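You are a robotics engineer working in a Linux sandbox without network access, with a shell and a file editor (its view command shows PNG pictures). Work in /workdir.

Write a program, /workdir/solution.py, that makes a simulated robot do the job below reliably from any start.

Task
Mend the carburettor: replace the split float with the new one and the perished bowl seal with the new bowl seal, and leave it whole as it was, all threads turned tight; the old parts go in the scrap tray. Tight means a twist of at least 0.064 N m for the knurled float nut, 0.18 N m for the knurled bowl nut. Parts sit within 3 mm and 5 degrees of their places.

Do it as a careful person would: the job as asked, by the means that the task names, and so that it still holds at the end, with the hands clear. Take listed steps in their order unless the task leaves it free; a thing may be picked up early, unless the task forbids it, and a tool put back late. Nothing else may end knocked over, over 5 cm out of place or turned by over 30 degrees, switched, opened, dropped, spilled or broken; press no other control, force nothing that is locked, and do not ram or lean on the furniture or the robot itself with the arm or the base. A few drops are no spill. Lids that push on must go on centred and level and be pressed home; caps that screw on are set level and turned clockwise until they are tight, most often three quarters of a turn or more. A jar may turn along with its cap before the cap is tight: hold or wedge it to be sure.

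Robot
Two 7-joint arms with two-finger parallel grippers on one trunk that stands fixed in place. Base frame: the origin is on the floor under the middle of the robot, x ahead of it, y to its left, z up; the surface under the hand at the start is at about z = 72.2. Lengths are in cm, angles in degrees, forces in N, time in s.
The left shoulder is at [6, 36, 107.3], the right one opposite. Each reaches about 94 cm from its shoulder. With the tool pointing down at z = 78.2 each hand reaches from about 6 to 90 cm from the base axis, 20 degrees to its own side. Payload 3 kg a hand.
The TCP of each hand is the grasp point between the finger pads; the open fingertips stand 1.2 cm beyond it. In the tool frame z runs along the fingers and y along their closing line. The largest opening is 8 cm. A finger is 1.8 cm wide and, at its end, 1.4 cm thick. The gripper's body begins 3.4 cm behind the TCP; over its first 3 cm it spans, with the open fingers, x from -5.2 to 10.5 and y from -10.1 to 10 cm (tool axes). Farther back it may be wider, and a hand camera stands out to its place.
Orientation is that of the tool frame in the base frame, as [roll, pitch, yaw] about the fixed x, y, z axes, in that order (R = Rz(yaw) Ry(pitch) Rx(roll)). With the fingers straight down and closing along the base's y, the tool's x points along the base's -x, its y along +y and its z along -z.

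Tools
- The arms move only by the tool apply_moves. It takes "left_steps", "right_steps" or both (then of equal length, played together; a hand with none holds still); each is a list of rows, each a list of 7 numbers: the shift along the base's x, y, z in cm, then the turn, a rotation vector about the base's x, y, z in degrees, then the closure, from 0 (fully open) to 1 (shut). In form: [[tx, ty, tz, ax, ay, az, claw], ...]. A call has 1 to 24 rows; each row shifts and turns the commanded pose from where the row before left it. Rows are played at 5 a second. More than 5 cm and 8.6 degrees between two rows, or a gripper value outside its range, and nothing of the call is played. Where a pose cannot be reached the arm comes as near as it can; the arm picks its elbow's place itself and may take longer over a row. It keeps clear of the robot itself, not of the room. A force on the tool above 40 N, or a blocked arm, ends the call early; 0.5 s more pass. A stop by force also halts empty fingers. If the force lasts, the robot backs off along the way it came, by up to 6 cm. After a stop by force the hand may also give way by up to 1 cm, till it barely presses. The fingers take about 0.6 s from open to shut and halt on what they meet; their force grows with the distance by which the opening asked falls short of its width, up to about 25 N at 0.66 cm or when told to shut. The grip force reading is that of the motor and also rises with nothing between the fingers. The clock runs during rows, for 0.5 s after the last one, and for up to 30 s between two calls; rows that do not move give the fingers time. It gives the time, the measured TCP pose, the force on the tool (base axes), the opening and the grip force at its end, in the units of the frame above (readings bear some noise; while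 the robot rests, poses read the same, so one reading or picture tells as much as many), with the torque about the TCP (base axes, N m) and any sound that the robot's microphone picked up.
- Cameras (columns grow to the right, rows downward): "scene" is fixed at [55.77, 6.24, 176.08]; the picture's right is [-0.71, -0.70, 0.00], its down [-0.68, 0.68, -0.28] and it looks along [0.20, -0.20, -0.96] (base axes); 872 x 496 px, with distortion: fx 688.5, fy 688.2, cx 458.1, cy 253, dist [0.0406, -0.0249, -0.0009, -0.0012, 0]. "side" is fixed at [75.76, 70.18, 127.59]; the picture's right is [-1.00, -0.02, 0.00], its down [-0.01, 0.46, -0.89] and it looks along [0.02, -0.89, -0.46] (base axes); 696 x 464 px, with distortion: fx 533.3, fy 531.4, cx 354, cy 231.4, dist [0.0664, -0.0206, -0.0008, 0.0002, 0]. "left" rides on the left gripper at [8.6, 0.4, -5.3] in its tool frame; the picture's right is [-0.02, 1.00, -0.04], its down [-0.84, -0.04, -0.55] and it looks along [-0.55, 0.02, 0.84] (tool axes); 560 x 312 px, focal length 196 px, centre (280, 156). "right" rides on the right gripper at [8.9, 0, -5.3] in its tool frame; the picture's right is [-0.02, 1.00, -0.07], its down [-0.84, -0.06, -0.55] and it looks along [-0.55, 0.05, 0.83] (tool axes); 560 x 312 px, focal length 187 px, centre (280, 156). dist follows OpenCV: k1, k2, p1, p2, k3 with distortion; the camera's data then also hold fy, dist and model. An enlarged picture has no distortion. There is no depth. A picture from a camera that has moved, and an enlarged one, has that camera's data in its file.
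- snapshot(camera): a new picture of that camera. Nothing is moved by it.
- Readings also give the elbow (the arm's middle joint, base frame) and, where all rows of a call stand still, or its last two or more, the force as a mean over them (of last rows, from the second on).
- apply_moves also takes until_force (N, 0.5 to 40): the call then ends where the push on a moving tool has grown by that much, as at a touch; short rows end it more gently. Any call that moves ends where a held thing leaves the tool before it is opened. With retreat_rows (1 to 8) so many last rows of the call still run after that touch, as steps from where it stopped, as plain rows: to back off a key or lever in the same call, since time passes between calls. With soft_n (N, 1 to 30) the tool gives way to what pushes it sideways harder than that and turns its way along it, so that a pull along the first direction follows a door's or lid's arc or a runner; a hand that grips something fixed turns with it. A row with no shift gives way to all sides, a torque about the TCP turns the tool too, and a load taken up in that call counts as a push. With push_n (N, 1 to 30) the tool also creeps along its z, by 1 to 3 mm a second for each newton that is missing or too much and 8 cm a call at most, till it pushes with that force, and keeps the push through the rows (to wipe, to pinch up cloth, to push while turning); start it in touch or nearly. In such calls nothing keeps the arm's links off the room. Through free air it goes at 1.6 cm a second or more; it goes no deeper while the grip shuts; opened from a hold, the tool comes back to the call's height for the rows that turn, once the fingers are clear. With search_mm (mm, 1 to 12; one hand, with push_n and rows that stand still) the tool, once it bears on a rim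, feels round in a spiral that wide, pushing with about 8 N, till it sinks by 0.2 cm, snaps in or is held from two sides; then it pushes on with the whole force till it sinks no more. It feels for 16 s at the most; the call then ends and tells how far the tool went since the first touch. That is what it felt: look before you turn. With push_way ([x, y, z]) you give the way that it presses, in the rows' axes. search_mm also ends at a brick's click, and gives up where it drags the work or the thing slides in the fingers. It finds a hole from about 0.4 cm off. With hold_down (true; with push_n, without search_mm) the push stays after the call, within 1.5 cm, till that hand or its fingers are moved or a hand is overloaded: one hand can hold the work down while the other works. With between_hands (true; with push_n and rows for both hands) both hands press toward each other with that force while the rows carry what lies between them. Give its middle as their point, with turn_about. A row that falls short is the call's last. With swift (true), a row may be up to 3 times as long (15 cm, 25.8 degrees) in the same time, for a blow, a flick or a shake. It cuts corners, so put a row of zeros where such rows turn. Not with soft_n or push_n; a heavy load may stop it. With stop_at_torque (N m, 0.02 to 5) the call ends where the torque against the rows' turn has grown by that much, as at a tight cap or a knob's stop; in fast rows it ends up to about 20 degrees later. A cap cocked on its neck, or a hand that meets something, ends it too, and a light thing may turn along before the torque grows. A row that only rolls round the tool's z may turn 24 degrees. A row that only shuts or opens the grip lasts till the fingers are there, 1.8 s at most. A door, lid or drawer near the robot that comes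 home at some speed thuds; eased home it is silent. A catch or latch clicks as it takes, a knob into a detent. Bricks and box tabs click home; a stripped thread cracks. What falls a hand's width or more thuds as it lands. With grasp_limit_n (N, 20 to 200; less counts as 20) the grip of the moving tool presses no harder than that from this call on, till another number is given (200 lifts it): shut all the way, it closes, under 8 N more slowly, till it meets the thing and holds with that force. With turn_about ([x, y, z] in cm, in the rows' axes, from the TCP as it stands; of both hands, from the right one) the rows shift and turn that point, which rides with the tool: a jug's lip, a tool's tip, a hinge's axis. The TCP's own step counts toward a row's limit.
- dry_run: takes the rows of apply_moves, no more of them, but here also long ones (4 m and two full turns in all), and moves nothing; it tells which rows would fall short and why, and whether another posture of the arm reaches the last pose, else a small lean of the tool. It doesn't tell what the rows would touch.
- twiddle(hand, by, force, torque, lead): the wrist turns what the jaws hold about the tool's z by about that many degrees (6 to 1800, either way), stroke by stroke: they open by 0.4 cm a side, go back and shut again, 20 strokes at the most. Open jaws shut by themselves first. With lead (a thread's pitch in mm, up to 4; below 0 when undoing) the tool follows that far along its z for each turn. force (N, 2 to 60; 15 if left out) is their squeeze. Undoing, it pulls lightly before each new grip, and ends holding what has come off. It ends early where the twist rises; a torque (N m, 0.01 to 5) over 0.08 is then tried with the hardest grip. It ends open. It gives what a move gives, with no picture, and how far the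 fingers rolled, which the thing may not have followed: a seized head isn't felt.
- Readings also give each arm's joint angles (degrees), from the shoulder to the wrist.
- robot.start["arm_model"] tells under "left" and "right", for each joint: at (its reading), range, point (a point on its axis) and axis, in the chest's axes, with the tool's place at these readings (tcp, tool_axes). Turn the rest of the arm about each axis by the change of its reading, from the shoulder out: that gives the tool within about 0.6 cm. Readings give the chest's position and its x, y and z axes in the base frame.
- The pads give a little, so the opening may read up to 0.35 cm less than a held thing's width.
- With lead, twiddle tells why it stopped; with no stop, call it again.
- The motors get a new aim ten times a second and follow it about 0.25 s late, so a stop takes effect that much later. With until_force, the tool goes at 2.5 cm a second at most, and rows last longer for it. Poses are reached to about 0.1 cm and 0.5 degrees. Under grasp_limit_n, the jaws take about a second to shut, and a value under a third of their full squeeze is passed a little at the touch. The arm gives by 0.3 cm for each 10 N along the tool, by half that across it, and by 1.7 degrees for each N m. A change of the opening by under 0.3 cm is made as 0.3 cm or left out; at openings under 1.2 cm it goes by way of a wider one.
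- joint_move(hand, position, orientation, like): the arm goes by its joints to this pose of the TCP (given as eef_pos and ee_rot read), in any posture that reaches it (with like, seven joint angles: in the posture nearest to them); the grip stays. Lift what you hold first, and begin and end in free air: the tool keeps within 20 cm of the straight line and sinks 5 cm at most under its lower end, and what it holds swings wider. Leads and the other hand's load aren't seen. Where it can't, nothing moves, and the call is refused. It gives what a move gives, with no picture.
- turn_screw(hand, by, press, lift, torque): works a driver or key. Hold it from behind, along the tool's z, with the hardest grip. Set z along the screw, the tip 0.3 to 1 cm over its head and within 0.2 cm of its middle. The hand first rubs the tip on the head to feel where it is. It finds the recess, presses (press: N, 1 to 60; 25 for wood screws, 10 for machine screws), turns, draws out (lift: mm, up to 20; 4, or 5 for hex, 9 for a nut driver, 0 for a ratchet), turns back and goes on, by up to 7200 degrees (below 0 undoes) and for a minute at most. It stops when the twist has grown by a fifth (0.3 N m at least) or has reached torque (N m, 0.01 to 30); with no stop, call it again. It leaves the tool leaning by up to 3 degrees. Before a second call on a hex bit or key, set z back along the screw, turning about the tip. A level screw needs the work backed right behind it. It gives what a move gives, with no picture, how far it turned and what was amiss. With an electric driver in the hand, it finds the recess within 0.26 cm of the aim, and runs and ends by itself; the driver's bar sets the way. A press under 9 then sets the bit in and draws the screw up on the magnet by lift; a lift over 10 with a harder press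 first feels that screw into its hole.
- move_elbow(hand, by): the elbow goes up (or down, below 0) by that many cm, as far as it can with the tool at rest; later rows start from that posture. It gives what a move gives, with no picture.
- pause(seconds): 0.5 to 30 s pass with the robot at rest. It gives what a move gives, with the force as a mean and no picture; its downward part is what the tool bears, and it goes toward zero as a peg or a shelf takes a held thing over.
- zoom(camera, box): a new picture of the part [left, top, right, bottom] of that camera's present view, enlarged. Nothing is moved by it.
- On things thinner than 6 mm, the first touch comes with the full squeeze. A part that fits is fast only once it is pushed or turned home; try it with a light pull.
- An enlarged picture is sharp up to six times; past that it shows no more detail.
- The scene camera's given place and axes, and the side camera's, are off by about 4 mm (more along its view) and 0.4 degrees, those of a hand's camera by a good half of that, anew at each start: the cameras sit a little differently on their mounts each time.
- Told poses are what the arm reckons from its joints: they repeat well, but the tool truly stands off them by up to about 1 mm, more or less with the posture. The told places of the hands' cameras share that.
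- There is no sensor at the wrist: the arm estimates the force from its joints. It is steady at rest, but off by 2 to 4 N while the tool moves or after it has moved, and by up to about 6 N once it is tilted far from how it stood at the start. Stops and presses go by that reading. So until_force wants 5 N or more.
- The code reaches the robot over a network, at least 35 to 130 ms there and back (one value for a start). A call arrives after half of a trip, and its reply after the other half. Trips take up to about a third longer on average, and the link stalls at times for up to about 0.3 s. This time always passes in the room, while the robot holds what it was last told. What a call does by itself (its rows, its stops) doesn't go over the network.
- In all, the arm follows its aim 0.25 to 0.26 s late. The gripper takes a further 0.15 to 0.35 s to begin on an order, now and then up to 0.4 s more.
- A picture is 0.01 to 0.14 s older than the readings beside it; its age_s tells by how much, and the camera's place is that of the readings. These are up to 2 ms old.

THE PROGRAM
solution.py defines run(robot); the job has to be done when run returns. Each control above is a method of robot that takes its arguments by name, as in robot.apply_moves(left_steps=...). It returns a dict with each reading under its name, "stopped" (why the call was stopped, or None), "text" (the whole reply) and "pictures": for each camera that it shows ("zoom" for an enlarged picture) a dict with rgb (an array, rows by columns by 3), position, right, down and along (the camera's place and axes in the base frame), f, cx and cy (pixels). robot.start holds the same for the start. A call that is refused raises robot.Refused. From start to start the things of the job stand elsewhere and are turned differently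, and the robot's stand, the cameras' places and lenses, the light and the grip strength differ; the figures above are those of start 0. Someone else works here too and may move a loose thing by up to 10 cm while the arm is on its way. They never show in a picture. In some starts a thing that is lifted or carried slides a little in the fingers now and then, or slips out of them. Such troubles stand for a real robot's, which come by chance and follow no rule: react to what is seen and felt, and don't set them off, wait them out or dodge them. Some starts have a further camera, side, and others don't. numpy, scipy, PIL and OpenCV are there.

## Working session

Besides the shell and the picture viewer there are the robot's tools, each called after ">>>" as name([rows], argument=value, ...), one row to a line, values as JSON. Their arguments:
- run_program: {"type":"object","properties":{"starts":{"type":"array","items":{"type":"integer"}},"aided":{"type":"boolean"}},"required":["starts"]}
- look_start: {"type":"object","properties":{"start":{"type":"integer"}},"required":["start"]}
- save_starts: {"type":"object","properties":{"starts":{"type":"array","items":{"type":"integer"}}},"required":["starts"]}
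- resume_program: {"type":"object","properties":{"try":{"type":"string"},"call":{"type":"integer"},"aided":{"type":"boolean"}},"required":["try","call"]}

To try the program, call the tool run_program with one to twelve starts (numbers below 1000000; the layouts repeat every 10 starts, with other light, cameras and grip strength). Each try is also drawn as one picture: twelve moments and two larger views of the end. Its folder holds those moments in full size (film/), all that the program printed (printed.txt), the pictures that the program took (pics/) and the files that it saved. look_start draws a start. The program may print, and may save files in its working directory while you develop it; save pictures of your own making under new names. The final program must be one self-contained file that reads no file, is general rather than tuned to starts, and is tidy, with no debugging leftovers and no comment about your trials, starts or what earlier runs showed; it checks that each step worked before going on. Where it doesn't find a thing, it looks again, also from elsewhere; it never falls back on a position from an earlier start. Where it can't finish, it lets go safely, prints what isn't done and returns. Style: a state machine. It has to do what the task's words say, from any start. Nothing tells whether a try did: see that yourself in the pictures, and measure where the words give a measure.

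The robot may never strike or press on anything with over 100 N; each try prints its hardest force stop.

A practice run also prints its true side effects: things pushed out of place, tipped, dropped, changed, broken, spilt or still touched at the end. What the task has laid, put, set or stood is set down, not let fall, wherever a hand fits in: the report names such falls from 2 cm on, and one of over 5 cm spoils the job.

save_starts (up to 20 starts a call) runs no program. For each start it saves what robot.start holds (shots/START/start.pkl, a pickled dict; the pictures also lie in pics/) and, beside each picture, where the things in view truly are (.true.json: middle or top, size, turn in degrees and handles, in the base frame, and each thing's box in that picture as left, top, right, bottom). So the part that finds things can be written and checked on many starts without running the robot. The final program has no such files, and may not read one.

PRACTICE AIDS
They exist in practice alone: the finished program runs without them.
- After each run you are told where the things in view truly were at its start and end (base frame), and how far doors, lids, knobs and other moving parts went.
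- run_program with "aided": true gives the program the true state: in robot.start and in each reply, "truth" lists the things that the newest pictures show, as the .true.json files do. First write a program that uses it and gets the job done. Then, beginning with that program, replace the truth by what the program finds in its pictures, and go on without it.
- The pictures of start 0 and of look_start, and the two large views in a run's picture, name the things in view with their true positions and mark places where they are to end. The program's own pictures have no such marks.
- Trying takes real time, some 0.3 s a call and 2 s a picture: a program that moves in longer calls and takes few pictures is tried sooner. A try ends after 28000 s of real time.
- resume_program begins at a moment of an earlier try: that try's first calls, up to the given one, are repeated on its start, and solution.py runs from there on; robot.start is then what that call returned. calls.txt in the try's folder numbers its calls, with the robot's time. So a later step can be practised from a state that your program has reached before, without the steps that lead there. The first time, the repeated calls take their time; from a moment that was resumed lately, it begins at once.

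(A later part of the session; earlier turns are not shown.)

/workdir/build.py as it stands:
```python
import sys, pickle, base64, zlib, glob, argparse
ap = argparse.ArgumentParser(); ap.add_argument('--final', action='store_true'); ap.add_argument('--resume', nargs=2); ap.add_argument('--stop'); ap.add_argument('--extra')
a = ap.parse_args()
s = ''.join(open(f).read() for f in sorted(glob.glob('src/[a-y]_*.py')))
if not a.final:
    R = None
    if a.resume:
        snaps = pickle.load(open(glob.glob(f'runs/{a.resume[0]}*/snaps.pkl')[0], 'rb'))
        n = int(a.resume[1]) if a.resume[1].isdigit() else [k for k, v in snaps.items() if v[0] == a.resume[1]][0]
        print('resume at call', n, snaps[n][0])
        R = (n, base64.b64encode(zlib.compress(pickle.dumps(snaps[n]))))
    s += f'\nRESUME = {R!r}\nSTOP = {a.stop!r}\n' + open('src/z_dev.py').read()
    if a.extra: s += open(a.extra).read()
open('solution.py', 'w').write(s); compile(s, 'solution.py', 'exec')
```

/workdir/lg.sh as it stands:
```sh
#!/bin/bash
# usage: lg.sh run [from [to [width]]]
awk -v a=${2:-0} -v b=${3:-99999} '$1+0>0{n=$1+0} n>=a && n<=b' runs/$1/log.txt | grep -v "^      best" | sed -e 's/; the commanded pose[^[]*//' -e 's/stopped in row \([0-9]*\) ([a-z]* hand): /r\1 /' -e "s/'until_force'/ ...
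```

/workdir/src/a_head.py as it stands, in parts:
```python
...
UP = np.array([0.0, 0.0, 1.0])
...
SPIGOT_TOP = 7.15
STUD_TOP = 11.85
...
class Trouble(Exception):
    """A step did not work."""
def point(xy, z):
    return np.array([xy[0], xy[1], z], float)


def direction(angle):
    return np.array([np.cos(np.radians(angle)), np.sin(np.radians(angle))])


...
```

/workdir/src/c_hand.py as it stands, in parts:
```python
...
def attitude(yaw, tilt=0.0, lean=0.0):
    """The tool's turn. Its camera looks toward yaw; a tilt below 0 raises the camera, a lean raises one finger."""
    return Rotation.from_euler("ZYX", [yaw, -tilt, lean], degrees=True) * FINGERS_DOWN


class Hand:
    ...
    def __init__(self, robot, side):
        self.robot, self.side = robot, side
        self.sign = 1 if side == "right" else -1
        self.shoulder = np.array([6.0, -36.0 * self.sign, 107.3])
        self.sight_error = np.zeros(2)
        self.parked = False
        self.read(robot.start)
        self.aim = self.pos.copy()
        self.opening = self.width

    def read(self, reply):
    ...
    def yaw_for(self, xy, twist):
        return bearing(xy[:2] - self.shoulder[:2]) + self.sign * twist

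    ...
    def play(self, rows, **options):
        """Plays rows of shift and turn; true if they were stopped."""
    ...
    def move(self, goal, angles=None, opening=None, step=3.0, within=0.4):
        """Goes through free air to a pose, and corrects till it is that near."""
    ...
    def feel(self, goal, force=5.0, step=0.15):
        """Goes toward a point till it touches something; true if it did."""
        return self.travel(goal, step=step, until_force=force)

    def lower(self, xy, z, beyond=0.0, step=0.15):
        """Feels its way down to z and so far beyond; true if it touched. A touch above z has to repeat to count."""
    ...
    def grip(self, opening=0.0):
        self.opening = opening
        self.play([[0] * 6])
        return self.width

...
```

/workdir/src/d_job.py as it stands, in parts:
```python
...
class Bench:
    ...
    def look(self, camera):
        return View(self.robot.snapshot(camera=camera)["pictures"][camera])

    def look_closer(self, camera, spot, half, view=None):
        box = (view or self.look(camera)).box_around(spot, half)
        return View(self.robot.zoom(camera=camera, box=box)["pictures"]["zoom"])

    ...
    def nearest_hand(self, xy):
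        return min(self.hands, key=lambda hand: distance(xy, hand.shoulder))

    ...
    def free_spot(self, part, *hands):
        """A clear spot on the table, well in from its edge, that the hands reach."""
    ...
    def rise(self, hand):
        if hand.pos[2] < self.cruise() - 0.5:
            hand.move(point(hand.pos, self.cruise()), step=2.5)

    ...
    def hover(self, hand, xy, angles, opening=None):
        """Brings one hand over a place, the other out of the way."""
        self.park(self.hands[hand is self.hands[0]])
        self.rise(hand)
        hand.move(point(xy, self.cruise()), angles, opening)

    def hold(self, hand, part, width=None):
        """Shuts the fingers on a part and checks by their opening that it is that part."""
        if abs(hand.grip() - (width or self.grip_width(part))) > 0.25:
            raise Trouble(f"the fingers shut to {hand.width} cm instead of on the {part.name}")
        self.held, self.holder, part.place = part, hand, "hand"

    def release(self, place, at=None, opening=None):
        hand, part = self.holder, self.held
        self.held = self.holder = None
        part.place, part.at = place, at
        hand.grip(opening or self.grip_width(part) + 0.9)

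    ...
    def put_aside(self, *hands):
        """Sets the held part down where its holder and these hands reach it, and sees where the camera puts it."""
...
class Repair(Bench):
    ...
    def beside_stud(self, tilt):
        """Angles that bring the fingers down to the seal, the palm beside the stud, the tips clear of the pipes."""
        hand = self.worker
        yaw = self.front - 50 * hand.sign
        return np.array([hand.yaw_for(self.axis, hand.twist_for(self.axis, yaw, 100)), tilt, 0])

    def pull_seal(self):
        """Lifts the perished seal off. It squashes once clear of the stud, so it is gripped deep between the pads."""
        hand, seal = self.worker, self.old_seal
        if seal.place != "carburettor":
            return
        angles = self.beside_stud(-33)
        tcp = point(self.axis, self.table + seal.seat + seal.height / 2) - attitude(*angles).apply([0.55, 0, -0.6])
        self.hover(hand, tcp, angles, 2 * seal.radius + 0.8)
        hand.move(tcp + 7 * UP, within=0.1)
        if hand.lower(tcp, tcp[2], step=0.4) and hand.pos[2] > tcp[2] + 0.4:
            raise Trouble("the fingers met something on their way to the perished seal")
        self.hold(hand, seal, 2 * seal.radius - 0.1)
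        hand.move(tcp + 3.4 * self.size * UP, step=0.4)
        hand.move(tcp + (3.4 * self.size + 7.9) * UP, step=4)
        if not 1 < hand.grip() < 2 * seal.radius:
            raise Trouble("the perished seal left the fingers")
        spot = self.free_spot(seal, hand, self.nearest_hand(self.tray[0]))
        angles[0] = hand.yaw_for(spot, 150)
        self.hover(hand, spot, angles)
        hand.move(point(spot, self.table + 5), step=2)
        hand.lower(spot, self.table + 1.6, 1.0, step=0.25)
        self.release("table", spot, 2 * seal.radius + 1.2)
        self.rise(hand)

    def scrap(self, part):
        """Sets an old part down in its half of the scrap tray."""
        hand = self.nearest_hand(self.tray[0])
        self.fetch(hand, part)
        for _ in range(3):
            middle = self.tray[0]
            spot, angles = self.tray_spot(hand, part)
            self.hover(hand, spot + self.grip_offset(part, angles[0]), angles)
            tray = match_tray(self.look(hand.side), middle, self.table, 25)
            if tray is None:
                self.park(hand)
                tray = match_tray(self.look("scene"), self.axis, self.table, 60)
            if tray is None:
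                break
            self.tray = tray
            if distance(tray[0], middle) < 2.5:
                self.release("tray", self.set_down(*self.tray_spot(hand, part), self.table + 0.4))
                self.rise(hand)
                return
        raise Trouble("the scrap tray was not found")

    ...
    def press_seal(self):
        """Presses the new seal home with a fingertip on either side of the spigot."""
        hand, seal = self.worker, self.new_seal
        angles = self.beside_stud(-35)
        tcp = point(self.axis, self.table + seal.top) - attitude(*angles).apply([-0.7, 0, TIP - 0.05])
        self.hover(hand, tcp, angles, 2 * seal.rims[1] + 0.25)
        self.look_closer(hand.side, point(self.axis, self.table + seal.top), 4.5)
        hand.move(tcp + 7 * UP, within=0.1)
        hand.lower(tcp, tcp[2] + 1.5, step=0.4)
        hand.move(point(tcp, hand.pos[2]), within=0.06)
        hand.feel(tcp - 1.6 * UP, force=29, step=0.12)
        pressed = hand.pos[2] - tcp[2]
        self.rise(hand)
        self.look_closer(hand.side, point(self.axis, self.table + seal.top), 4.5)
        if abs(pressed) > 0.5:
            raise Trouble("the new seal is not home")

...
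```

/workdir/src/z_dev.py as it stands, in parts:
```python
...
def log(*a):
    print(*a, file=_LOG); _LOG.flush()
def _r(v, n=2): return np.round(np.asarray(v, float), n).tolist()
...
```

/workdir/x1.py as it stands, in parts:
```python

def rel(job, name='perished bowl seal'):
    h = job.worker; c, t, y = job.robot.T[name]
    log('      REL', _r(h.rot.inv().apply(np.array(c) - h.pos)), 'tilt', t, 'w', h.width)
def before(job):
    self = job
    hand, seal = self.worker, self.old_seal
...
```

```bash
cd /workdir && python3 - <<'E'
p='src/d_job.py'; s=open(p).read()
a=s.index("    def pull_seal(self):"); b=s.index("    def scrap(self, part):")
s=s[:a]+'''    def pull_seal(self):
        """Lifts the perished seal off, gripped across.

        Clear of the stud it squashes and sinks between the pads, so it is first stood nearly on edge.
        """
        hand, seal = self.worker, self.old_seal
        if seal.place != "carburettor":
            return
        flat = self.beside_stud(-38)
        steep = np.array([hand.yaw_for(self.axis, 70), 27, 0])

        def holding(z, angles):
            return point(self.axis, self.table + z) - attitude(*angles).apply([-0.2, 0, -0.4])

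        tcp = holding(seal.seat + seal.height / 2, flat)
        self.hover(hand, tcp, flat, 2 * seal.radius + 0.7)
        hand.move(tcp + 7 * UP, within=0.15)
        if hand.lower(tcp, tcp[2], step=0.3) and hand.pos[2] > tcp[2] + 0.5:
            raise Trouble("the fingers met something on their way to the perished seal")
        self.hold(hand, seal, 2 * seal.radius - 0.1)
        top = STUD_TOP * self.size - 1.2
        away = point(-direction(steep[0]), 0)
        if hand.feel(holding(top, flat), force=30, step=0.3):
            raise Trouble("the perished seal is stuck")
        hand.move(holding(top, steep) + 0.25 * away, steep)
        rel(self)
        try:
            hand.play([[*(4 * UP + 2 * away), 0, 0, 0]])
        except Trouble:
            pass
        hand.grip(); rel(self)
        if not 1 < hand.width < 2 * seal.radius:
            raise Trouble("the perished seal left the fingers")
        spot = self.free_spot(seal, hand, self.nearest_hand(self.tray[0]))
        self.hover(hand, spot, (hand.yaw_for(spot, 150), flat[1], 0))
        hand.move(point(spot, self.table + 5), step=2)
        hand.lower(spot, self.table + 1.6, 1.0)
        self.release("table", spot, 2 * seal.radius + 1.2)
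        self.rise(hand)

'''+s[b:]
s=s.replace("""        self.look_closer(hand.side, point(self.axis, self.table + seal.top), 4.5)
        hand.move(tcp + 7 * UP, within=0.1)""","""        self.look_closer(hand.side, point(self.axis, self.table + seal.top), 4.5)
        hand.move(tcp + 7 * UP, within=0.15)""")
open(p,'w').write(s)
p='src/z_dev.py'; s=open(p).read()
s+='''def rel(job, name='perished bowl seal'):
    if name not in job.robot.T: return
    h = job.worker; c, t, y = job.robot.T[name]
    log('      REL', _r(h.rot.inv().apply(np.array(c) - h.pos)), 'tilt', t, 'w', h.width, 'dz', round(c[2]-h.pos[2], 2))
'''
open(p,'w').write(s)
E
cat > x2.py <<'E'

_st0 = _states
def _states(job):
    S = _st0(job)[:7]
    def aside():
        job.put_aside(); job.new_seal = job.old_seal
    S.append(('aside', aside))
    def guard(f):
        def g():
            for _ in range(3):
                try: return f()
                except Trouble as e:
                    log('!!!!! caught', e); print('c', job.robot.n, e)
                    h = job.worker
                    job.held = job.holder = None
                    h.grip(7); job.rise(h); job.look(h.side); job.look('scene')
                    c, t, _ = job.robot.T['perished bowl seal']
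                    if c[2] < job.table + 0.5:
                        job.old_seal.place, job.old_seal.at = 'table', np.array(c[:2])
                        if f == job.pull_seal: return
                    elif t > 12: raise SystemExit
                    else: job.old_seal.place = 'carburettor'; return
        return g
    for i in range(8):
        S += [(f'pull {i}', guard(job.pull_seal)), (f'lay {i}', guard(job.lay_seal)), (f'press {i}', guard(job.press_seal))]
    return S
E
python3 build.py --extra x2.py
```

```text
(no output)
```

>>> run_program(starts=[0,1,2,3,4,5,6,7,8,9], aided=true)

```text
start 0: the program ran to its end; ended at 156 s after 91 calls; force stops 0; side effects: none; picture: runs/036_start0/film.png
truly, at the start (base frame, cm): new bowl seal middle [72.4, -37.3, 72.4], turned -91.0 degrees; new float middle [78.5, -31.0, 73.0], turned -96.0 degrees; float bowl middle [71.2, -14.6, 80.7], turned -105.0 degrees; knurled bowl nut middle [71.2, -14.6, 83.9], turned 50.0 degrees; perished bowl seal middle [71.2, -14.6, 78.6], turned -105.0 degrees; carb scrap top [88.2, 11.3, 72.6], turned -113.0 degrees
truly, at the end (base frame, cm): new bowl seal middle [72.4, -37.3, 72.4], turned -91.0 degrees; new float middle [78.5, -31.0, 73.0], turned -96.0 degrees; float bowl middle [71.2, -14.6, 80.7], turned -105.0 degrees; fibre washer middle [71.2, -14.6, 82.8], turned -105.0 degrees; knurled bowl nut middle [71.2, -14.6, 84.5], turned 121.0 degrees; perished bowl seal middle [71.2, -14.6, 78.6], turned -105.0 degrees; carb scrap top [88.2, 11.3, 72.6], turned -113.0 degrees; leaflet middle [104.8, -11.9, 85.1], turned -111.0 degrees; scrap tray middle [88.2, 11.3, 73.3], turned -113.0 degrees
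T 91 take off the bowl nut : the part left the fingers
real 152

start 1: the program ran to its end; ended at 648 s after 360 calls; force stops 0; side effects: carb old seal was dropped, not set down; picture: runs/036_start1/film.png
truly, at the start (base frame, cm): new bowl seal middle [79.2, -23.8, 71.6], turned -63.0 degrees; new float middle [70.2, -28.8, 72.2], turned -82.0 degrees; float bowl middle [74.6, -3.4, 80.2], turned -95.0 degrees; knurled bowl nut middle [74.6, -3.4, 83.5], turned -95.0 degrees; perished bowl seal middle [74.6, -3.4, 78.0], turned -95.0 degrees; carb scrap top [84.7, 21.8, 71.8], turned -111.0 degrees; scrap tray middle [84.7, 21.8, 72.5], turned -111.0 degrees; leaflet middle [100.5, -18.2, 84.2], turned -84.0 degrees
truly, at the end (base frame, cm): new bowl seal middle [79.2, -23.8, 71.6], turned -63.0 degrees; new float middle [70.2, -28.8, 72.2], turned -82.0 degrees; float bowl middle [66.7, -43.5, 73.5], turned -128.0 degrees; knurled float nut middle [64.2, 10.6, 71.9], turned 158.0 degrees; knurled bowl nut middle [66.7, -19.1, 72.2], turned -152.0 degrees; split float middle [60.6, -26.0, 72.2], turned -110.0 degrees; perished bowl seal middle [79.4, -8.8, 72.0], turned -164.0 degrees; carb scrap top [84.7, 21.8, 71.8], turned -111.0 degrees; leaflet middle [100.5, -18.2, 84.2], turned -84.0 degrees; scrap tray middle [84.7, 21.8, 72.5], turned -111.0 degrees
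c 315 the fingers shut to 0.0 cm instead of on the perished bowl seal
c 356 the part left the fingers
real 688

start 2: the program ran to its end; ended at 506 s after 278 calls; force stops 0; side effects: carb old seal was dropped, not set down; picture: runs/036_start2/film.png
truly, at the start (base frame, cm): new bowl seal middle [72.9, -16.9, 72.5], turned -98.0 degrees; new float middle [75.3, 0.1, 73.1], turned -109.0 degrees; float bowl middle [73.9, 9.5, 81.3], turned -87.0 degrees; fibre washer middle [73.9, 9.5, 83.5], turned -87.0 degrees; knurled bowl nut middle [73.9, 9.5, 84.7], turned -17.0 degrees; perished bowl seal middle [73.9, 9.5, 79.0], turned -87.0 degrees; carb scrap top [81.5, 40.5, 72.8], turned -74.0 degrees
truly, at the end (base frame, cm): new bowl seal middle [72.9, -16.9, 72.5], turned -98.0 degrees; new float middle [75.3, 0.1, 73.1], turned -109.0 degrees; float bowl middle [65.2, 41.2, 74.4], turned -60.0 degrees; fibre washer middle [65.7, -6.3, 72.5], turned -102.0 degrees; knurled float nut middle [61.3, 21.8, 72.8], turned -20.0 degrees; knurled bowl nut middle [69.7, 26.8, 73.1], turned 42.0 degrees; split float middle [73.7, 54.3, 73.1], turned -51.0 degrees; perished bowl seal middle [94.2, 12.9, 75.1], turned -170.0 degrees; carb scrap top [81.5, 40.5, 72.8], turned -74.0 degrees; leaflet middle [106.2, 9.8, 86.7], turned -99.0 degrees; scrap tray middle [81.5, 40.5, 73.5], turned -74.0 degrees
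c 274 the perished seal left the fingers
real 518

start 3: the program ran to its end; ended at 440 s after 248 calls; force stops 0; side effects: none; picture: runs/036_start3/film.png
truly, at the start (base frame, cm): new bowl seal middle [68.9, -19.8, 73.1], turned -70.0 degrees; new float middle [67.4, -6.0, 73.7], turned -85.0 degrees; float bowl middle [72.3, 8.7, 82.4], turned -88.0 degrees; fibre washer middle [72.3, 8.7, 84.8], turned -88.0 degrees; knurled bowl nut middle [72.3, 8.7, 85.9], turned 173.0 degrees; perished bowl seal middle [72.3, 8.7, 80.0], turned -88.0 degrees; carb scrap top [79.0, 36.0, 73.2], turned -102.0 degrees
truly, at the end (base frame, cm): new bowl seal middle [68.9, -19.8, 73.1], turned -70.0 degrees; new float middle [67.4, -6.0, 73.7], turned -85.0 degrees; float bowl middle [78.4, 59.0, 75.0], turned -49.0 degrees; fibre washer middle [66.9, 49.1, 73.1], turned -56.0 degrees; knurled bowl nut middle [64.0, 25.0, 73.7], turned 15.0 degrees; split float middle [60.5, 43.0, 73.7], turned -59.0 degrees; perished bowl seal middle [73.0, 9.6, 80.9], turned 100.0 degrees; carb scrap top [79.0, 36.0, 73.2], turned -102.0 degrees; scrap tray middle [79.0, 36.0, 73.9], turned -102.0 degrees; leaflet middle [103.7, 13.0, 85.4], turned -74.0 degrees
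c 244 the perished seal left the fingers
real 428

start 4: the program ran to its end; ended at 340 s after 191 calls; force stops 0; side effects: carb old seal was dropped, not set down; picture: runs/036_start4/film.png
truly, at the start (base frame, cm): new bowl seal middle [73.2, -4.2, 72.9], turned -104.0 degrees; new float middle [78.4, 13.4, 73.5], turned -132.0 degrees; float bowl middle [72.4, 20.6, 81.8], turned -79.0 degrees; knurled bowl nut middle [72.4, 20.6, 85.1], turned 38.0 degrees; perished bowl seal middle [72.4, 20.6, 79.5], turned -79.0 degrees; carb scrap top [75.2, 51.0, 73.1], turned -67.0 degrees; scrap tray middle [75.2, 51.0, 73.7], turned -67.0 degrees
truly, at the end (base frame, cm): new bowl seal middle [73.2, -4.2, 72.9], turned -104.0 degrees; new float middle [78.4, 13.4, 73.5], turned -132.0 degrees; float bowl middle [62.3, 62.7, 74.8], turned -40.0 degrees; knurled float nut middle [65.8, 4.1, 73.2], turned 26.0 degrees; knurled bowl nut middle [65.4, 37.2, 73.5], turned 170.0 degrees; split float middle [58.4, 31.6, 73.5], turned -70.0 degrees; perished bowl seal middle [104.2, 59.4, 75.5], turned -129.0 degrees; carb scrap top [75.2, 51.0, 73.1], turned -67.0 degrees; leaflet middle [100.1, 18.8, 85.8], turned -79.0 degrees; scrap tray middle [75.2, 51.0, 73.7], turned -67.0 degrees
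c 187 the part left the fingers
real 339

start 5: the program ran to its end; ended at 487 s after 274 calls; force stops 0; side effects: none; picture: runs/036_start5/film.png
truly, at the start (base frame, cm): new bowl seal middle [77.1, -29.1, 72.7], turned -109.0 degrees; new float middle [64.2, -29.9, 73.3], turned -91.0 degrees; float bowl middle [74.0, -7.5, 81.5], turned -99.0 degrees; fibre washer middle [74.0, -7.5, 83.8], turned -99.0 degrees; knurled bowl nut middle [74.0, -7.5, 84.8], turned -99.0 degrees; perished bowl seal middle [74.0, -7.5, 79.3], turned -99.0 degrees; carb scrap top [88.2, 16.1, 72.9], turned -88.0 degrees; scrap tray middle [88.2, 16.1, 73.7], turned -88.0 degrees
truly, at the end (base frame, cm): new bowl seal middle [77.1, -29.1, 72.7], turned -109.0 degrees; new float middle [64.2, -29.9, 73.3], turned -91.0 degrees; float bowl middle [65.8, 8.1, 74.6], turned -85.0 degrees; fibre washer middle [79.3, -40.4, 72.7], turned -124.0 degrees; knurled float nut middle [61.4, -19.8, 73.0], turned -140.0 degrees; knurled bowl nut middle [70.4, -38.0, 73.3], turned 118.0 degrees; split float middle [65.0, -45.4, 73.3], turned -130.0 degrees; perished bowl seal middle [74.9, -7.3, 79.4], turned -22.0 degrees; carb scrap top [88.2, 16.1, 72.9], turned -88.0 degrees; leaflet middle [104.0, -11.5, 86.0], turned -107.0 degrees; scrap tray middle [88.2, 16.1, 73.7], turned -88.0 degrees
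c 229 the perished seal left the fingers
c 270 the perished seal left the fingers
real 492

start 6: the program ran to its end; ended at 328 s after 180 calls; force stops 0; side effects: none; picture: runs/036_start6/film.png
truly, at the start (base frame, cm): new bowl seal middle [70.4, -26.7, 73.0], turned -88.0 degrees; new float middle [78.1, -20.3, 73.6], turned -144.0 degrees; float bowl middle [74.8, -0.8, 82.1], turned -95.0 degrees; fibre washer middle [74.8, -0.8, 84.4], turned -95.0 degrees; knurled bowl nut middle [74.8, -0.8, 85.6], turned 88.0 degrees; perished bowl seal middle [74.8, -0.8, 79.7], turned -95.0 degrees; carb scrap top [85.9, 28.4, 73.1], turned -92.0 degrees
truly, at the end (base frame, cm): new bowl seal middle [70.4, -26.7, 73.0], turned -88.0 degrees; new float middle [78.1, -20.3, 73.6], turned -144.0 degrees; float bowl middle [66.3, -44.0, 74.9], turned -130.0 degrees; fibre washer middle [78.7, -35.5, 73.0], turned -122.0 degrees; knurled float nut middle [81.3, -44.0, 73.3], turned -50.0 degrees; knurled bowl nut middle [66.7, -17.0, 73.6], turned 32.0 degrees; split float middle [60.7, -24.6, 73.6], turned -125.0 degrees; perished bowl seal middle [74.8, -0.8, 79.7], turned -95.0 degrees; carb scrap top [85.9, 28.4, 73.1], turned -92.0 degrees; leaflet middle [103.0, -9.6, 86.1], turned -98.0 degrees
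T 180 aside : the part left the fingers
real 336

start 7: the program ran to its end; ended at 119 s after 71 calls; force stops 0; side effects: the hand isn't clear of carb nut; picture: runs/036_start7/film.png
truly, at the start (base frame, cm): new bowl seal middle [73.5, -24.8, 73.2], turned -85.0 degrees; new float middle [65.0, -23.9, 73.8], turned -87.0 degrees; float bowl middle [72.6, -8.5, 82.5], turned -99.0 degrees; fibre washer middle [72.6, -8.5, 85.0], turned -99.0 degrees; knurled bowl nut middle [72.6, -8.5, 86.1], turned 164.0 degrees; perished bowl seal middle [72.6, -8.5, 80.1], turned -99.0 degrees; carb scrap top [87.3, 18.7, 73.3], turned -83.0 degrees
truly, at the end (base frame, cm): new bowl seal middle [73.5, -24.8, 73.2], turned -85.0 degrees; new float middle [65.0, -23.9, 73.8], turned -87.0 degrees; float bowl middle [72.6, -8.5, 82.5], turned -99.0 degrees; fibre washer middle [72.6, -8.5, 85.0], turned -99.0 degrees; knurled bowl nut middle [72.6, -8.5, 86.6], turned 93.0 degrees; perished bowl seal middle [72.6, -8.5, 80.1], turned -99.0 degrees; carb scrap top [87.3, 18.7, 73.3], turned -83.0 degrees; leaflet middle [96.6, -19.2, 85.2], turned -113.0 degrees; scrap tray middle [87.3, 18.7, 74.0], turned -83.0 degrees
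T 71 take off the bowl nut : the part left the fingers
real 122

start 8: the program ran to its end; ended at 2286 s after 1690 calls; force stops 0; side effects: carb old seal was dropped, not set down; picture: runs/036_start8/film.png
truly, at the start (base frame, cm): new bowl seal middle [68.2, -29.1, 71.7], turned -69.0 degrees; new float middle [84.3, -12.5, 72.3], turned -110.0 degrees; float bowl middle [73.8, 0.5, 80.6], turned -95.0 degrees; knurled bowl nut middle [73.8, 0.5, 83.9], turned -95.0 degrees; perished bowl seal middle [73.8, 0.5, 78.3], turned -95.0 degrees; carb scrap top [84.0, 27.1, 71.9], turned -103.0 degrees
truly, at the end (base frame, cm): new bowl seal middle [68.2, -29.1, 71.7], turned -69.0 degrees; new float middle [84.3, -12.5, 72.3], turned -110.0 degrees; float bowl middle [78.2, -41.5, 73.6], turned -127.0 degrees; fibre washer middle [77.3, -23.9, 71.7], turned -113.0 degrees; knurled float nut middle [62.3, -12.9, 72.0], turned -22.0 degrees; knurled bowl nut middle [70.7, -16.9, 72.3], turned 135.0 degrees; split float middle [60.7, -21.9, 72.3], turned -108.0 degrees; perished bowl seal middle [71.1, -15.9, 71.7], turned 175.0 degrees; carb scrap top [84.0, 27.1, 71.9], turned -103.0 degrees; leaflet middle [104.4, -9.4, 85.5], turned -90.0 degrees; scrap tray middle [84.0, 27.1, 72.6], turned -103.0 degrees
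c 250 the perished seal left the fingers
c 313 the perished bowl seal was not found
c 377 the perished bowl seal was not found
c 441 the perished bowl seal was not found
c 520 the perished bowl seal was not found
c 584 the perished bowl seal was not found
c 649 the perished bowl seal was not found
c 727 the perished bowl seal was not found
c 791 the perished bowl seal was not found
c 855 the perished bowl seal was not found
c 930 the perished bowl seal was not found
c 994 the perished bowl seal was not found
c 1058 the perished bowl seal was not found
c 1133 the perished bowl seal was not found
c 1197 the perished bowl seal was not found
c 1261 the perished bowl seal was not found
c 1340 the perished bowl seal was not found
c 1404 the perished bowl seal was not found
c 1468 the perished bowl seal was not found
c 1546 the perished bowl seal was not found
c 1610 the perished bowl seal was not found
c 1674 the perished bowl seal was not found
real 2063

start 9: the program ran to its end; ended at 438 s after 236 calls; force stops 0; side effects: carb old seal was dropped, not set down; picture: runs/036_start9/film.png
truly, at the start (base frame, cm): new bowl seal middle [80.2, -4.8, 71.2], turned -112.0 degrees; new float middle [70.8, -2.6, 71.8], turned -96.0 degrees; float bowl middle [73.7, 13.8, 80.0], turned -84.0 degrees; fibre washer middle [73.7, 13.8, 82.3], turned -84.0 degrees; knurled bowl nut middle [73.7, 13.8, 83.4], turned -76.0 degrees; perished bowl seal middle [73.7, 13.8, 77.7], turned -84.0 degrees; carb scrap top [81.5, 43.9, 71.4], turned -90.0 degrees
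truly, at the end (base frame, cm): new bowl seal middle [80.2, -4.8, 71.2], turned -112.0 degrees; new float middle [70.8, -2.6, 71.8], turned -96.0 degrees; float bowl middle [66.5, 53.8, 73.1], turned -50.0 degrees; fibre washer middle [64.5, 38.8, 71.2], turned -63.0 degrees; knurled float nut middle [59.9, 24.8, 71.5], turned 72.0 degrees; knurled bowl nut middle [67.4, 30.3, 71.8], turned 129.0 degrees; split float middle [63.9, -10.6, 71.8], turned -105.0 degrees; perished bowl seal middle [85.0, -43.3, 73.8], turned -86.0 degrees; carb scrap top [81.5, 43.9, 71.4], turned -90.0 degrees; leaflet middle [104.4, 12.4, 83.3], turned -70.0 degrees; scrap tray middle [81.5, 43.9, 72.1], turned -90.0 degrees
c 232 the perished seal left the fingers
real 426
```

```bash
cd /workdir && for s in 1 2 3 4 5 8 9; do echo "## $s"; ./lg.sh 036_start$s 0 400 400 | grep -A0 -E "REL|^[0-9]+ [0-9.]+ (pull_seal|grip<pull_seal)" | sed -e 's/ n1 d\[[^]]*\] o0.0 //' -e 's/ F \[[^]]*\]//' -e 's/<g<<module>//' -e 's/ a \[[^]]*\]//'| cut -c1-170; done
```

```text
## 1
      REL [-0.4,0.02,-0.37] tilt 65 w 5.4 dz 0.51
209 386.4 pull_seal<g R p [74.77,-5.67,86.0] w 2.37 g 38.0   [OS [74.8,-5.6,84.5] t65 y-152.0]
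210 387.2 grip<pull_seal<g R p [74.77,-5.67,85.99] w 2.37 g 37.6  
      REL [0.62,-0.03,1.36] tilt 65 w 2.37 dz -1.49
--
      REL [-0.33,-0.05,-0.37] tilt 65 w 5.34 dz 0.48
255 469.3 pull_seal<g R p [74.79,-5.67,86.0] w 2.37 g 32.4   [OS [74.8,-5.5,84.6] t66 y11.0]
256 470.6 grip<pull_seal<g R p [74.79,-5.66,86.0] w 2.37 g 38.2  
      REL [0.5,-0.03,1.32] tilt 66 w 2.37 dz -1.4
--
      REL [-0.27,0.07,-0.4] tilt 65 w 5.37 dz 0.48
299 551.9 pull_seal<g R p [74.77,-5.56,86.22] w 3.42 g 1.2 r1 the held thing left the tool[OS [74.7,-5.5,85.2] t65 y178.0]
300 553.5 grip<pull_seal<g R p [74.72,-5.64,86.2] w 2.37 g 38.1   [OS [74.7,-5.5,84.9] t65 y178.0]
      REL [0.46,0.01,1.22] tilt 65 w 2.37 dz -1.3
--
      REL [-0.25,-0.04,-0.41] tilt 64 w 5.34 dz 0.48
355 644.2 pull_seal<g R p [74.74,-5.68,86.12] w 3.42 g 0.5 r1 the held thing left the tool[OS [74.7,-5.6,85.3] t65 y-53.0]
356 644.9 grip<pull_seal<g R p [74.74,-5.66,86.11] w 0.0 g 29.4 r1 the held thing left the tool[OS [79.9,-6.8,73.9] t133 y169.0]
## 2
      REL [-0.3,0.02,-0.16] tilt 65 w 5.49 dz 0.28
178 328.6 pull_seal<g L p [73.93,11.8,87.17] w 2.4 g 40.2   [OS [73.9,11.6,85.8] t65 y-26.0]
179 329.4 grip<pull_seal<g L p [73.93,11.8,87.17] w 2.4 g 40.0  
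      REL [0.44,-0.03,1.31] tilt 65 w 2.4 dz -1.37
--
      REL [-0.28,-0.03,-0.37] tilt 65 w 5.55 dz 0.45
225 415.0 pull_seal<g L p [73.97,11.74,87.31] w 2.4 g 39.5   [OS [74.0,11.7,85.8] t65 y1.0]
226 415.8 grip<pull_seal<g L p [73.94,11.73,87.3] w 2.4 g 39.6   [OS [74.0,11.6,85.8] t65 y1.0]
      REL [0.57,0.06,1.4] tilt 65 w 2.4 dz -1.5
--
      REL [-0.09,0.01,-0.38] tilt 65 w 5.43 dz 0.38
273 503.2 pull_seal<g L p [74.11,11.81,87.26] w 0.0 g 31.9 r1 the held thing left the tool[OS [83.6,13.0,75.4] t78 y-155.0]
274 504.0 grip<pull_seal<g L p [74.11,11.81,87.27] w 0.0 g 30.6   [OS [94.1,12.8,75.1] t90 y-170.0]
      REL [6.84,19.94,10.22] tilt 90 w 0.0 dz -12.17
## 3
      REL [-0.2,-0.04,-0.27] tilt 65 w 5.79 dz 0.33
196 351.1 pull_seal<g L p [72.35,10.99,88.53] w 3.81 g 11.1 r1 the held thing left the tool[OS [72.4,10.9,87.5] t65 y-28.0]
197 351.8 grip<pull_seal<g L p [72.36,10.98,88.55] w 2.55 g 36.6   [OS [72.4,11.0,87.0] t65 y-24.0]
      REL [0.72,0.04,1.37] tilt 65 w 2.55 dz -1.55
--
      REL [-0.19,0.01,-0.3] tilt 65 w 5.91 dz 0.35
243 436.7 pull_seal<g L p [72.35,11.09,88.54] w 2.85 g 0.5 r1 the held thing left the tool[OS [72.4,11.3,86.4] t65 y4.0]
244 437.9 grip<pull_seal<g L p [72.36,11.11,88.51] w 0.0 g 28.1   [OS [73.0,9.6,80.9] t44 y100.0]
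      REL [2.16,0.73,7.44] tilt 44 w 0.0 dz -7.61
## 4
      REL [-0.4,-0.07,-0.34] tilt 65 w 5.55 dz 0.48
186 336.7 pull_seal<g L p [72.09,22.84,87.61] w 2.43 g 24.6 r1 the held thing left the tool[OS [72.1,22.9,85.9] t65 y-17.0]
187 337.3 grip<pull_seal<g L p [72.1,22.84,87.62] w 0.0 g 31.7 r1 the held thing left the tool[OS [81.2,31.7,75.2] t102 y-146.0]
## 5
      REL [-0.31,-0.01,-0.28] tilt 65 w 5.5 dz 0.39
185 344.5 pull_seal<g R p [74.01,-9.74,87.33] w 2.4 g 40.1   [OS [74.0,-9.6,85.9] t65 y-154.0]
186 345.3 grip<pull_seal<g R p [74.01,-9.74,87.33] w 2.4 g 39.9  
      REL [0.52,0.01,1.34] tilt 65 w 2.4 dz -1.43
--
      REL [-0.15,0.03,-0.42] tilt 65 w 5.5 dz 0.44
228 423.0 pull_seal<g R p [74.05,-9.79,87.44] w 0.0 g 26.4 r1 the held thing left the tool[OS [75.2,-13.9,76.5] t80 y85.0]
229 423.7 grip<pull_seal<g R p [74.05,-9.77,87.43] w 0.0 g 30.9   [OS [73.8,-18.3,72.7] t180 y-118.0]
      REL [14.23,0.66,9.31] tilt 180 w 0.0 dz -14.73
--
      REL [-0.32,0.02,-0.47] tilt 115 w 5.62 dz 0.56
269 483.9 pull_seal<g R p [74.04,-9.77,87.49] w 3.48 g 3.4 r1 the held thing left the tool[OS [74.7,-7.4,80.4] t164 y-13.0]
270 484.7 grip<pull_seal<g R p [74.04,-9.79,87.49] w 0.0 g 30.8   [OS [75.0,-7.3,79.4] t135 y-19.0]
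      REL [1.5,-1.09,8.32] tilt 135 w 0.0 dz -8.09
## 8
      REL [-0.26,-0.03,-0.36] tilt 65 w 5.52 dz 0.44
199 378.2 pull_seal<g R p [74.13,-1.69,86.57] w 2.42 g 39.4   [OS [74.1,-1.6,85.2] t65 y-148.0]
200 379.0 grip<pull_seal<g R p [74.13,-1.69,86.57] w 2.42 g 38.7  
      REL [0.54,0.02,1.26] tilt 65 w 2.42 dz -1.37
--
      REL [-0.24,0.02,-0.4] tilt 65 w 5.5 dz 0.47
249 465.3 pull_seal<g R p [74.05,-1.61,86.53] w 0.0 g 28.2 r1 the held thing left the tool[OS [79.1,-4.2,78.2] t118 y-4.0]
250 466.2 grip<pull_seal<g R p [74.06,-1.62,86.55] w 0.0 g 27.8   [OS [71.1,-16.1,72.3] t12 y174.0]
      REL [18.82,5.02,6.5] tilt 12 w 0.0 dz -14.25
## 9
      REL [-0.4,0.05,-0.34] tilt 65 w 5.48 dz 0.48
184 343.6 pull_seal<g L p [73.68,16.03,85.92] w 2.42 g 35.0   [OS [73.7,15.8,84.6] t65 y-22.0]
185 344.5 grip<pull_seal<g L p [73.68,16.03,85.92] w 2.42 g 34.7  
      REL [0.39,0.0,1.28] tilt 65 w 2.42 dz -1.32
--
      REL [-0.3,-0.01,-0.36] tilt 65 w 5.59 dz 0.46
231 434.3 pull_seal<g L p [73.6,16.03,85.99] w 0.0 g 26.0 r1 the held thing left the tool[OS [80.8,-1.4,74.2] t77 y51.0]
232 435.2 grip<pull_seal<g L p [73.59,16.02,85.98] w 0.0 g 25.1   [OS [84.1,-31.8,73.7] t90 y-86.0]
      REL [-37.36,8.89,32.76] tilt 90 w 0.0 dz -12.28
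```

```bash
cd /workdir && ./lg.sh 036_start0 86 92; ./lg.sh 036_start7 66 72; ./lg.sh 036_start6 176 181; ./lg.sh 036_start1 301 316; grep -h "press_seal.*29}" runs/036_start*/log.txt | grep "n24" | sed -e 's/, /,/g' -e 's/; the comm[^[]*//' | cut -d' ' -f4,10-25 | cut -c1-170
```

```text
86 147.7 grip<centre_on_nut<unscrew R n1 d[0.0,0.0,0.0] o0.0  p [71.15,-14.58,85.09] a [-79.5,-0.1,0.1] F [0.9,0.5,0.7] w 2.3 g 25.5  
87 150.7 roll<unscrew<take_off R n12 d[0.0,0.0,0.08] o0.0  p [71.22,-14.61,85.23] a [-151.3,-0.1,-0.3] F [1.7,-0.2,0.2] w 2.3 g 25.3   [bowl nut [71.1,-14.7,84.6] t0 y121.0]
88 153.0 feel<is_on_thread<unscrew R n8 d[0.02,0.01,0.74] o0.0 {uf: 6.5} p [71.22,-14.6,85.89] a [-151.6,-0.0,-0.3] F [-0.6,1.0,-2.2] w 2.3 g 25.0   [bowl nut [71.1,-14.6,85.3] t0 y120.0]
89 153.7 grip<hold<unscrew R n1 d[0.0,0.0,0.0] o0.0  p [71.21,-14.6,85.9] a [-151.6,-0.0,-0.3] F [-0.9,1.2,-2.5] w 2.3 g 25.5  
90 154.5 feel<draw_off<unscrew R n1 d[-0.01,0.0,0.13] o0.0 {uf: 30} p [71.19,-14.62,85.98] a [-151.6,-0.0,-0.3] F [0.0,0.4,-2.4] w 2.3 g 25.0   [bowl nut [71.1,-14.6,85.4] t0 y120.0]
91 155.6 move<rise<draw_off R n2 d[-0.01,-0.01,3.46] o0.0  p [71.18,-14.59,89.48] a [-151.6,-0.0,-0.3] F [0.3,0.4,1.6] w 0.0 g 20.0 r2 the held thing left the tool[bowl nut [71.2,-14.6,84.5] t0 y121.0]
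!!!!! TROUBLE take off the bowl nut the part left the fingers
66 112.0 grip<centre_on_nut<unscrew R n1 d[0.0,0.0,0.0] o0.0  p [72.61,-8.46,87.12] a [-75.3,-0.2,-0.3] F [-0.6,-0.8,-0.7] w 2.61 g 37.8  
67 115.0 roll<unscrew<take_off R n12 d[0.0,0.0,0.09] o0.0  p [72.58,-8.44,87.22] a [-146.9,-0.2,-0.1] F [-3.0,-0.4,1.0] w 2.61 g 38.3   [bowl nut [72.7,-8.5,86.6] t0 y92.0]
68 117.2 feel<is_on_thread<unscrew R n8 d[-0.01,0.0,0.71] o0.0 {uf: 6.5} p [72.62,-8.47,87.94] a [-147.0,-0.3,-0.1] F [-0.7,-0.4,-1.4] w 2.61 g 37.7   [bowl nut [72.7,-8.5,87.3] t0 y92.0]
69 117.9 grip<hold<unscrew R n1 d[0.0,0.0,0.0] o0.0  p [72.62,-8.47,87.92] a [-147.0,-0.2,-0.1] F [-0.7,-0.4,-1.4] w 2.61 g 37.9  
70 118.8 feel<draw_off<unscrew R n2 d[0.01,-0.01,0.43] o0.0 {uf: 30} p [72.66,-8.39,88.61] a [-147.1,-0.4,0.0] F [-1.8,0.5,6.0] w 2.21 g 15.1   [bowl nut [72.6,-8.5,86.6] t0 y93.0]
71 119.3 move<rise<draw_off R n2 d[0.04,0.08,3.5] o0.0  p [72.62,-8.43,88.73] a [-147.0,-0.1,-0.1] F [0.2,0.3,-0.4] w 0.0 g 29.2 r1 the held thing left the tool
!!!!! TROUBLE take off the bowl nut the part left the fingers
176 318.4 grip<hold<lift R n1 d[0.0,0.0,0.0] o0.0  p [74.85,-0.8,82.74] a [27.1,-0.1,-0.2] F [-1.5,2.2,2.4] w 4.17 g 35.0  
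177 321.9 feel<draw_off<lift R n15 d[0.02,0.01,5.7] o0.0 {uf: 30} p [74.78,-0.8,88.46] a [27.1,-0.1,-0.2] F [-1.3,3.0,-1.4] w 4.17 g 35.0  
178 322.9 move<rise<draw_off R n2 d[-0.03,0.0,3.46] o0.0  p [74.75,-0.83,91.89] a [27.1,-0.1,-0.2] F [-1.6,1.9,-1.3] w 4.17 g 35.2  
===== aside call 178 axis [74.78,-0.83] table 72.77 size 1.101 front 174.0 real 331
179 325.5 move<hover<set_down R n10 d[-14.06,-23.63,0.01] o0.0  p [60.62,-24.39,91.93] a [12.0,0.1,-0.4] F [-0.1,1.5,-0.8] w 4.17 g 35.1  
180 327.7 move<set_down<put_aside R n8 d[0.04,-0.03,-14.34] o0.0  p [60.69,-24.38,77.59] a [12.1,0.1,-0.1] F [0.0,0.9,0.6] w 0.0 g 27.5 r8 the held thing left the tool
!!!!! TROUBLE aside the part left the fingers
301 554.5 move<rise<hover R n2 d[-0.03,-0.04,2.79] o0.0  p [74.77,-5.68,88.95] a [95.1,26.9,-0.0] F [-1.6,1.6,-0.7] w 2.37 g 38.0   [OS [74.7,-5.6,87.7] t65 y178.0]
302 558.6 move<hover<pull_seal R n18 d[-14.1,-6.84,0.03] o0.0  p [60.7,-12.54,88.99] a [173.1,-37.7,-0.0] F [-1.5,2.1,0.6] w 2.37 g 37.8   [OS [61.8,-12.7,88.4] t1 y-112.0]
303 560.6 move<pull_seal<g R n7 d[-0.02,0.02,-12.55] o0.0  p [60.7,-12.5,76.44] a [173.2,-38.2,0.2] F [-0.5,1.0,-0.1] w 2.37 g 37.6   [OS [61.8,-12.6,75.8] t0 y-112.0]
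304 566.3 feel<lower<pull_seal R n24 d[-0.02,0.0,-3.52] o0.0 {uf: 5.0} p [60.75,-12.55,72.94] a [173.2,-38.1,0.2] F [-1.2,0.8,0.6] w 2.37 g 38.0 r24 TOUCH[OS [61.8,-12.7,72.3] t0 y-112.0]
305 567.5 grip<release<pull_seal R n1 d[0.0,0.0,0.0] o6.7  p [60.67,-12.49,72.93] a [173.2,-38.1,0.2] F [-0.6,0.6,0.0] w 6.75 g 0.1   [OS [61.8,-12.7,71.6] t0 y-112.0]
306 569.5 move<rise<pull_seal R n7 d[-0.04,0.03,15.84] o6.7  p [60.62,-12.57,88.78] a [173.2,-38.1,0.2] F [0.4,1.4,0.9] w 6.75 g 0.1  
===== lay 2 call 306 axis [74.62,-3.46] table 71.45 size 1.036 front 174.0 real 604
307 574.9 move<hover<pick R n24 d[-0.99,2.35,0.0] o2.5  p [59.71,-10.1,88.79] a [23.2,0.2,-0.4] F [-0.7,0.6,0.5] w 2.43 g 0.0  
308 snapshot look<spot_part<spot_part {'camera': 'right'} 
309 zoom look_closer<examine<spot_part {'camera': 'right','box': [167,70,348,171]} 
   SPOT OS True [62.12,-12.5] err [-0.3,0.17]
310 575.9 move<hover<pick R n1 d[1.46,-0.03,-0.0] o2.5  p [61.13,-10.11,88.8] a [22.8,-0.2,-0.0] F [-1.7,1.8,0.7] w 2.43 g 0.1  
311 snapshot look<spot_part<spot_part {'camera': 'right'} 
312 zoom look_closer<examine<spot_part {'camera': 'right','box': [166,71,347,171]} 
   SPOT OS True [62.12,-12.5] err [-0.3,0.17]
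313 578.3 move<pick<fetch R n8 d[0.01,-0.03,-14.53] o2.5  p [61.11,-10.13,74.26] a [22.8,-0.0,0.2] F [-1.1,0.1,1.2] w 2.43 g 0.1   [OS [65.1,-8.4,71.6] t0 y-106.0]
314 580.6 feel<lower<pick R n9 d[0.02,-0.02,-2.19] o2.5 {uf: 5.0} p [61.12,-10.17,72.68] a [22.8,-0.0,0.2] F [-1.1,0.0,0.2] w 2.43 g 0.0 r8 TOUCH
315 581.6 grip<hold<pick R n1 d[0.0,0.0,0.0] o0.0  p [61.12,-10.17,72.67] a [22.8,-0.0,0.2] F [-1.2,0.1,0.3] w 0.0 g 27.6  
!!!!! caught the fingers shut to 0.0 cm instead of on the OS
316 583.0 grip<g R n1 d[0.0,0.0,0.0] o7.0  p [61.12,-10.16,72.68] a [22.8,-0.0,0.2] F [-1.2,0.0,0.2] w 6.99 g 0.0  
R p [74.67,-3.3,79.7] a [123.9,-35.4,-0.3] F [-6.1,-2.7,26.0] w 4.86 g 0.3   [perished bowl seal [74.6,-3.4,78.0]
R p [74.62,-3.34,79.68] a [123.9,-35.3,-0.3] F [-7.3,-3.1,24.2] w 4.92 g 0.4   [perished bowl seal [74.6,-3.4,78.0]
R p [74.66,-3.36,79.71] a [123.8,-35.6,-0.3] F [-6.8,-4.4,24.7] w 4.89 g 1.2   [perished bowl seal [74.7,-3.4,78.0]
L p [73.86,9.31,80.73] a [-125.9,-35.1,0.0] F [-4.9,1.0,5.9] w 4.92 g 0.2 stopped in row 24 (left hand):
L p [73.89,9.36,80.71] a [-125.8,-35.3,0.1] F [-10.7,3.5,24.1] w 4.95 g 0.4  
L p [72.28,8.65,81.72] a [-127.9,-35.0,0.0] F [-1.6,0.3,3.8] w 5.22 g 0.0 stopped in row 23 (left hand):
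R p [73.94,-7.38,80.96] a [121.8,-35.3,-0.1] F [-0.2,-1.1,4.3] w 4.87 g 0.0 stopped in row 24 (right hand):
R p [73.99,-7.36,80.93] a [121.9,-35.2,-0.2] F [-4.9,-4.4,25.8] w 4.92 g 0.2  
R p [73.84,0.65,79.98] a [125.5,-35.2,-0.3] F [-5.6,-5.0,25.6] w 5.02 g 1.3   [perished bowl seal [73.8,0.5,78.3]
R p [73.81,0.65,79.63] a [125.9,-35.3,-0.1] F [-7.1,-3.9,21.7] w 5.02 g 1.1  
R p [73.79,0.65,79.61] a [126.0,-35.1,-0.0] F [-9.0,-5.4,23.3] w 4.91 g 0.1  
R p [73.73,0.67,79.63] a [125.9,-35.0,0.0] F [-6.8,-6.2,21.0] w 4.99 g 0.1  
R p [73.78,0.63,79.63] a [125.8,-35.3,-0.1] F [-6.8,-6.5,24.1] w 5.06 g 1.2  
R p [73.79,0.7,79.58] a [126.2,-35.4,0.4] F [-2.0,-1.7,21.5] w 5.06 g 1.2  
R p [73.75,0.68,79.62] a [125.9,-35.2,0.0] F [-6.5,-4.8,21.6] w 4.95 g 0.0  
R p [73.79,0.64,79.62] a [125.7,-35.4,-0.1] F [-4.2,-2.7,25.1] w 4.93 g 0.2  
L p [73.79,13.63,79.43] a [-124.3,-35.3,0.1] F [-5.1,4.4,27.2] w 4.97 g 0.1   [perished bowl seal [73.8,13.8,77.7]
```

```bash
cd /workdir && cat > an1.py <<'E'
import re,glob,numpy as np
segs=[]
for f in glob.glob('runs/03[06]_start*/log.txt'):
    cur={'L':[], 'R':[]}; C={'L':np.zeros(3),'R':np.zeros(3)}
    for l in open(f):
        m=re.match(r'\d+ [\d.]+ (\S+) ([LR]) n(\d+) d(\[.*?\]) o\S+ (.*?) p (\[.*?\]) a (\[.*?\]) F (\[.*?\]) w (\S+) g (\S+)(.*)',l)
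        if not m: continue
        who,h,n,d,opt,p,a,F,w,g,rest=m.groups(); d=np.array(eval(d)); p=np.array(eval(p))
        if 'stopped' in rest or 'push_n' in opt or 'lead' in opt or 'unscrew' in who or 'screw_down' in who or np.linalg.norm(eval(F))>5:
            if len(cur[h])>3: segs.append(cur[h])
            cur[h]=[]; continue
        C[h]=C[h]+d
        if np.abs(d).sum()>0: cur[h].append((*(p-C[h]), np.linalg.norm(d)))
for lag in (1,2,3,5,8,12):
    D=np.vstack([np.array(s)[lag:,:3]-np.array(s)[:-lag,:3] for s in segs if len(s)>lag]); D=D[np.abs(D).max(1)<0.6]
    print(lag,len(D),(D.std(0)/2**.5).round(3))
D=np.vstack([np.c_[np.array(s)[1:,:3]-np.array(s)[:-1,:3],np.array(s)[1:,3]] for s in segs]); D=D[np.abs(D[:,:3]).max(1)<0.6]
for lo,hi in ((0,.04),(.04,.07),(.07,.12),(.12,.3),(.3,2),(2,8),(8,99)):
    k=(D[:,3]>lo)&(D[:,3]<=hi); print(lo,hi,k.sum(),(D[k,:3].std(0)/2**.5).round(3))
E
python3 an1.py
```

```text
1 1043 [0.037 0.041 0.046]
2 909 [0.044 0.045 0.054]
3 775 [0.051 0.051 0.06 ]
5 548 [0.059 0.06  0.072]
8 347 [0.077 0.078 0.081]
12 232 [0.103 0.102 0.09 ]
0 0.04 21 [0.012 0.027 0.023]
0.04 0.07 25 [0.032 0.02  0.03 ]
0.07 0.12 58 [0.038 0.037 0.04 ]
0.12 0.3 26 [0.036 0.033 0.043]
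0.3 2 72 [0.028 0.038 0.047]
2 8 410 [0.03  0.033 0.042]
8 99 431 [0.045 0.049 0.05 ]
```

```bash
cd /workdir && python3 - <<'E'
p='src/d_job.py'; s=open(p).read()
a=s.index("    def pull_seal(self):"); b=s.index("    def scrap(self, part):")
s=s[:a]+'''    def pull_seal(self):
        """Lifts the perished seal off, gripped across.

        Clear of the stud it squashes and would sink out of the pads, so it is stood on edge on the spigot for that.
        """
        hand, seal = self.worker, self.old_seal
        if seal.place != "carburettor":
            return
        flat = self.beside_stud(-40)
        middle = point(self.axis, self.table + seal.seat + seal.height / 2)
        tcp = middle - attitude(*flat).apply([-0.15, 0, -0.15])
        self.hover(hand, tcp, flat, 2 * seal.radius + 0.7)
        hand.move(tcp + 7 * UP, within=0.15)
        if hand.lower(tcp, tcp[2], step=0.3) and hand.pos[2] > tcp[2] + 0.5:
            raise Trouble("the fingers met something on their way to the perished seal")
        self.hold(hand, seal, 2 * seal.radius - 0.1)
        in_hand = hand.rot.inv().apply(middle - hand.pos) * (1, 0, 1)
        yaw = hand.yaw_for(self.axis, 70)

        def pose(aside, gap, tilt):
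            spot = point(self.axis - aside * direction(yaw), self.table + SPIGOT_TOP * self.size + seal.radius + gap)
            return spot - attitude(yaw, tilt).apply(in_hand), (yaw, tilt, 0)

        if hand.feel(point(hand.pos, pose(0, 0.6, -40)[0][2]), force=30, step=0.3):
            raise Trouble("the perished seal is stuck")
        hand.move(*pose(0.25, 0.6, 28))
        rel(self)
        try:
            hand.move(*pose(1.15, 0.6, 44))
        except Trouble:
            pass
        rel(self)
        hand.grip(); rel(self)
        self.look_closer(hand.side, hand.pos, 4.5)
        self.rise(hand); rel(self)
        if not 1 < hand.width < 2 * seal.radius:
            raise Trouble("the perished seal left the fingers")
        spot = self.free_spot(seal, hand, self.nearest_hand(self.tray[0]))
        self.hover(hand, spot, (hand.yaw_for(spot, 150), flat[1], 0))
        hand.move(point(spot, self.table + 5), step=2)
        hand.lower(spot, self.table + 1.6, 1.0)
        self.release("table", spot, 2 * seal.radius + 1.2)
        self.rise(hand)

'''+s[b:]
open(p,'w').write(s)
p='src/c_hand.py'; s=open(p).read()
s=s.replace("""                return
            self.aim = self.pos.copy()
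""","""                return
            if miss > 0.2:
                self.aim = self.pos.copy()
""")
open(p,'w').write(s)
E
python3 build.py --resume 030_start1 "take off the perished seal" --stop "scrap the perished seal"
```

```text
resume at call 216 take off the perished seal
```

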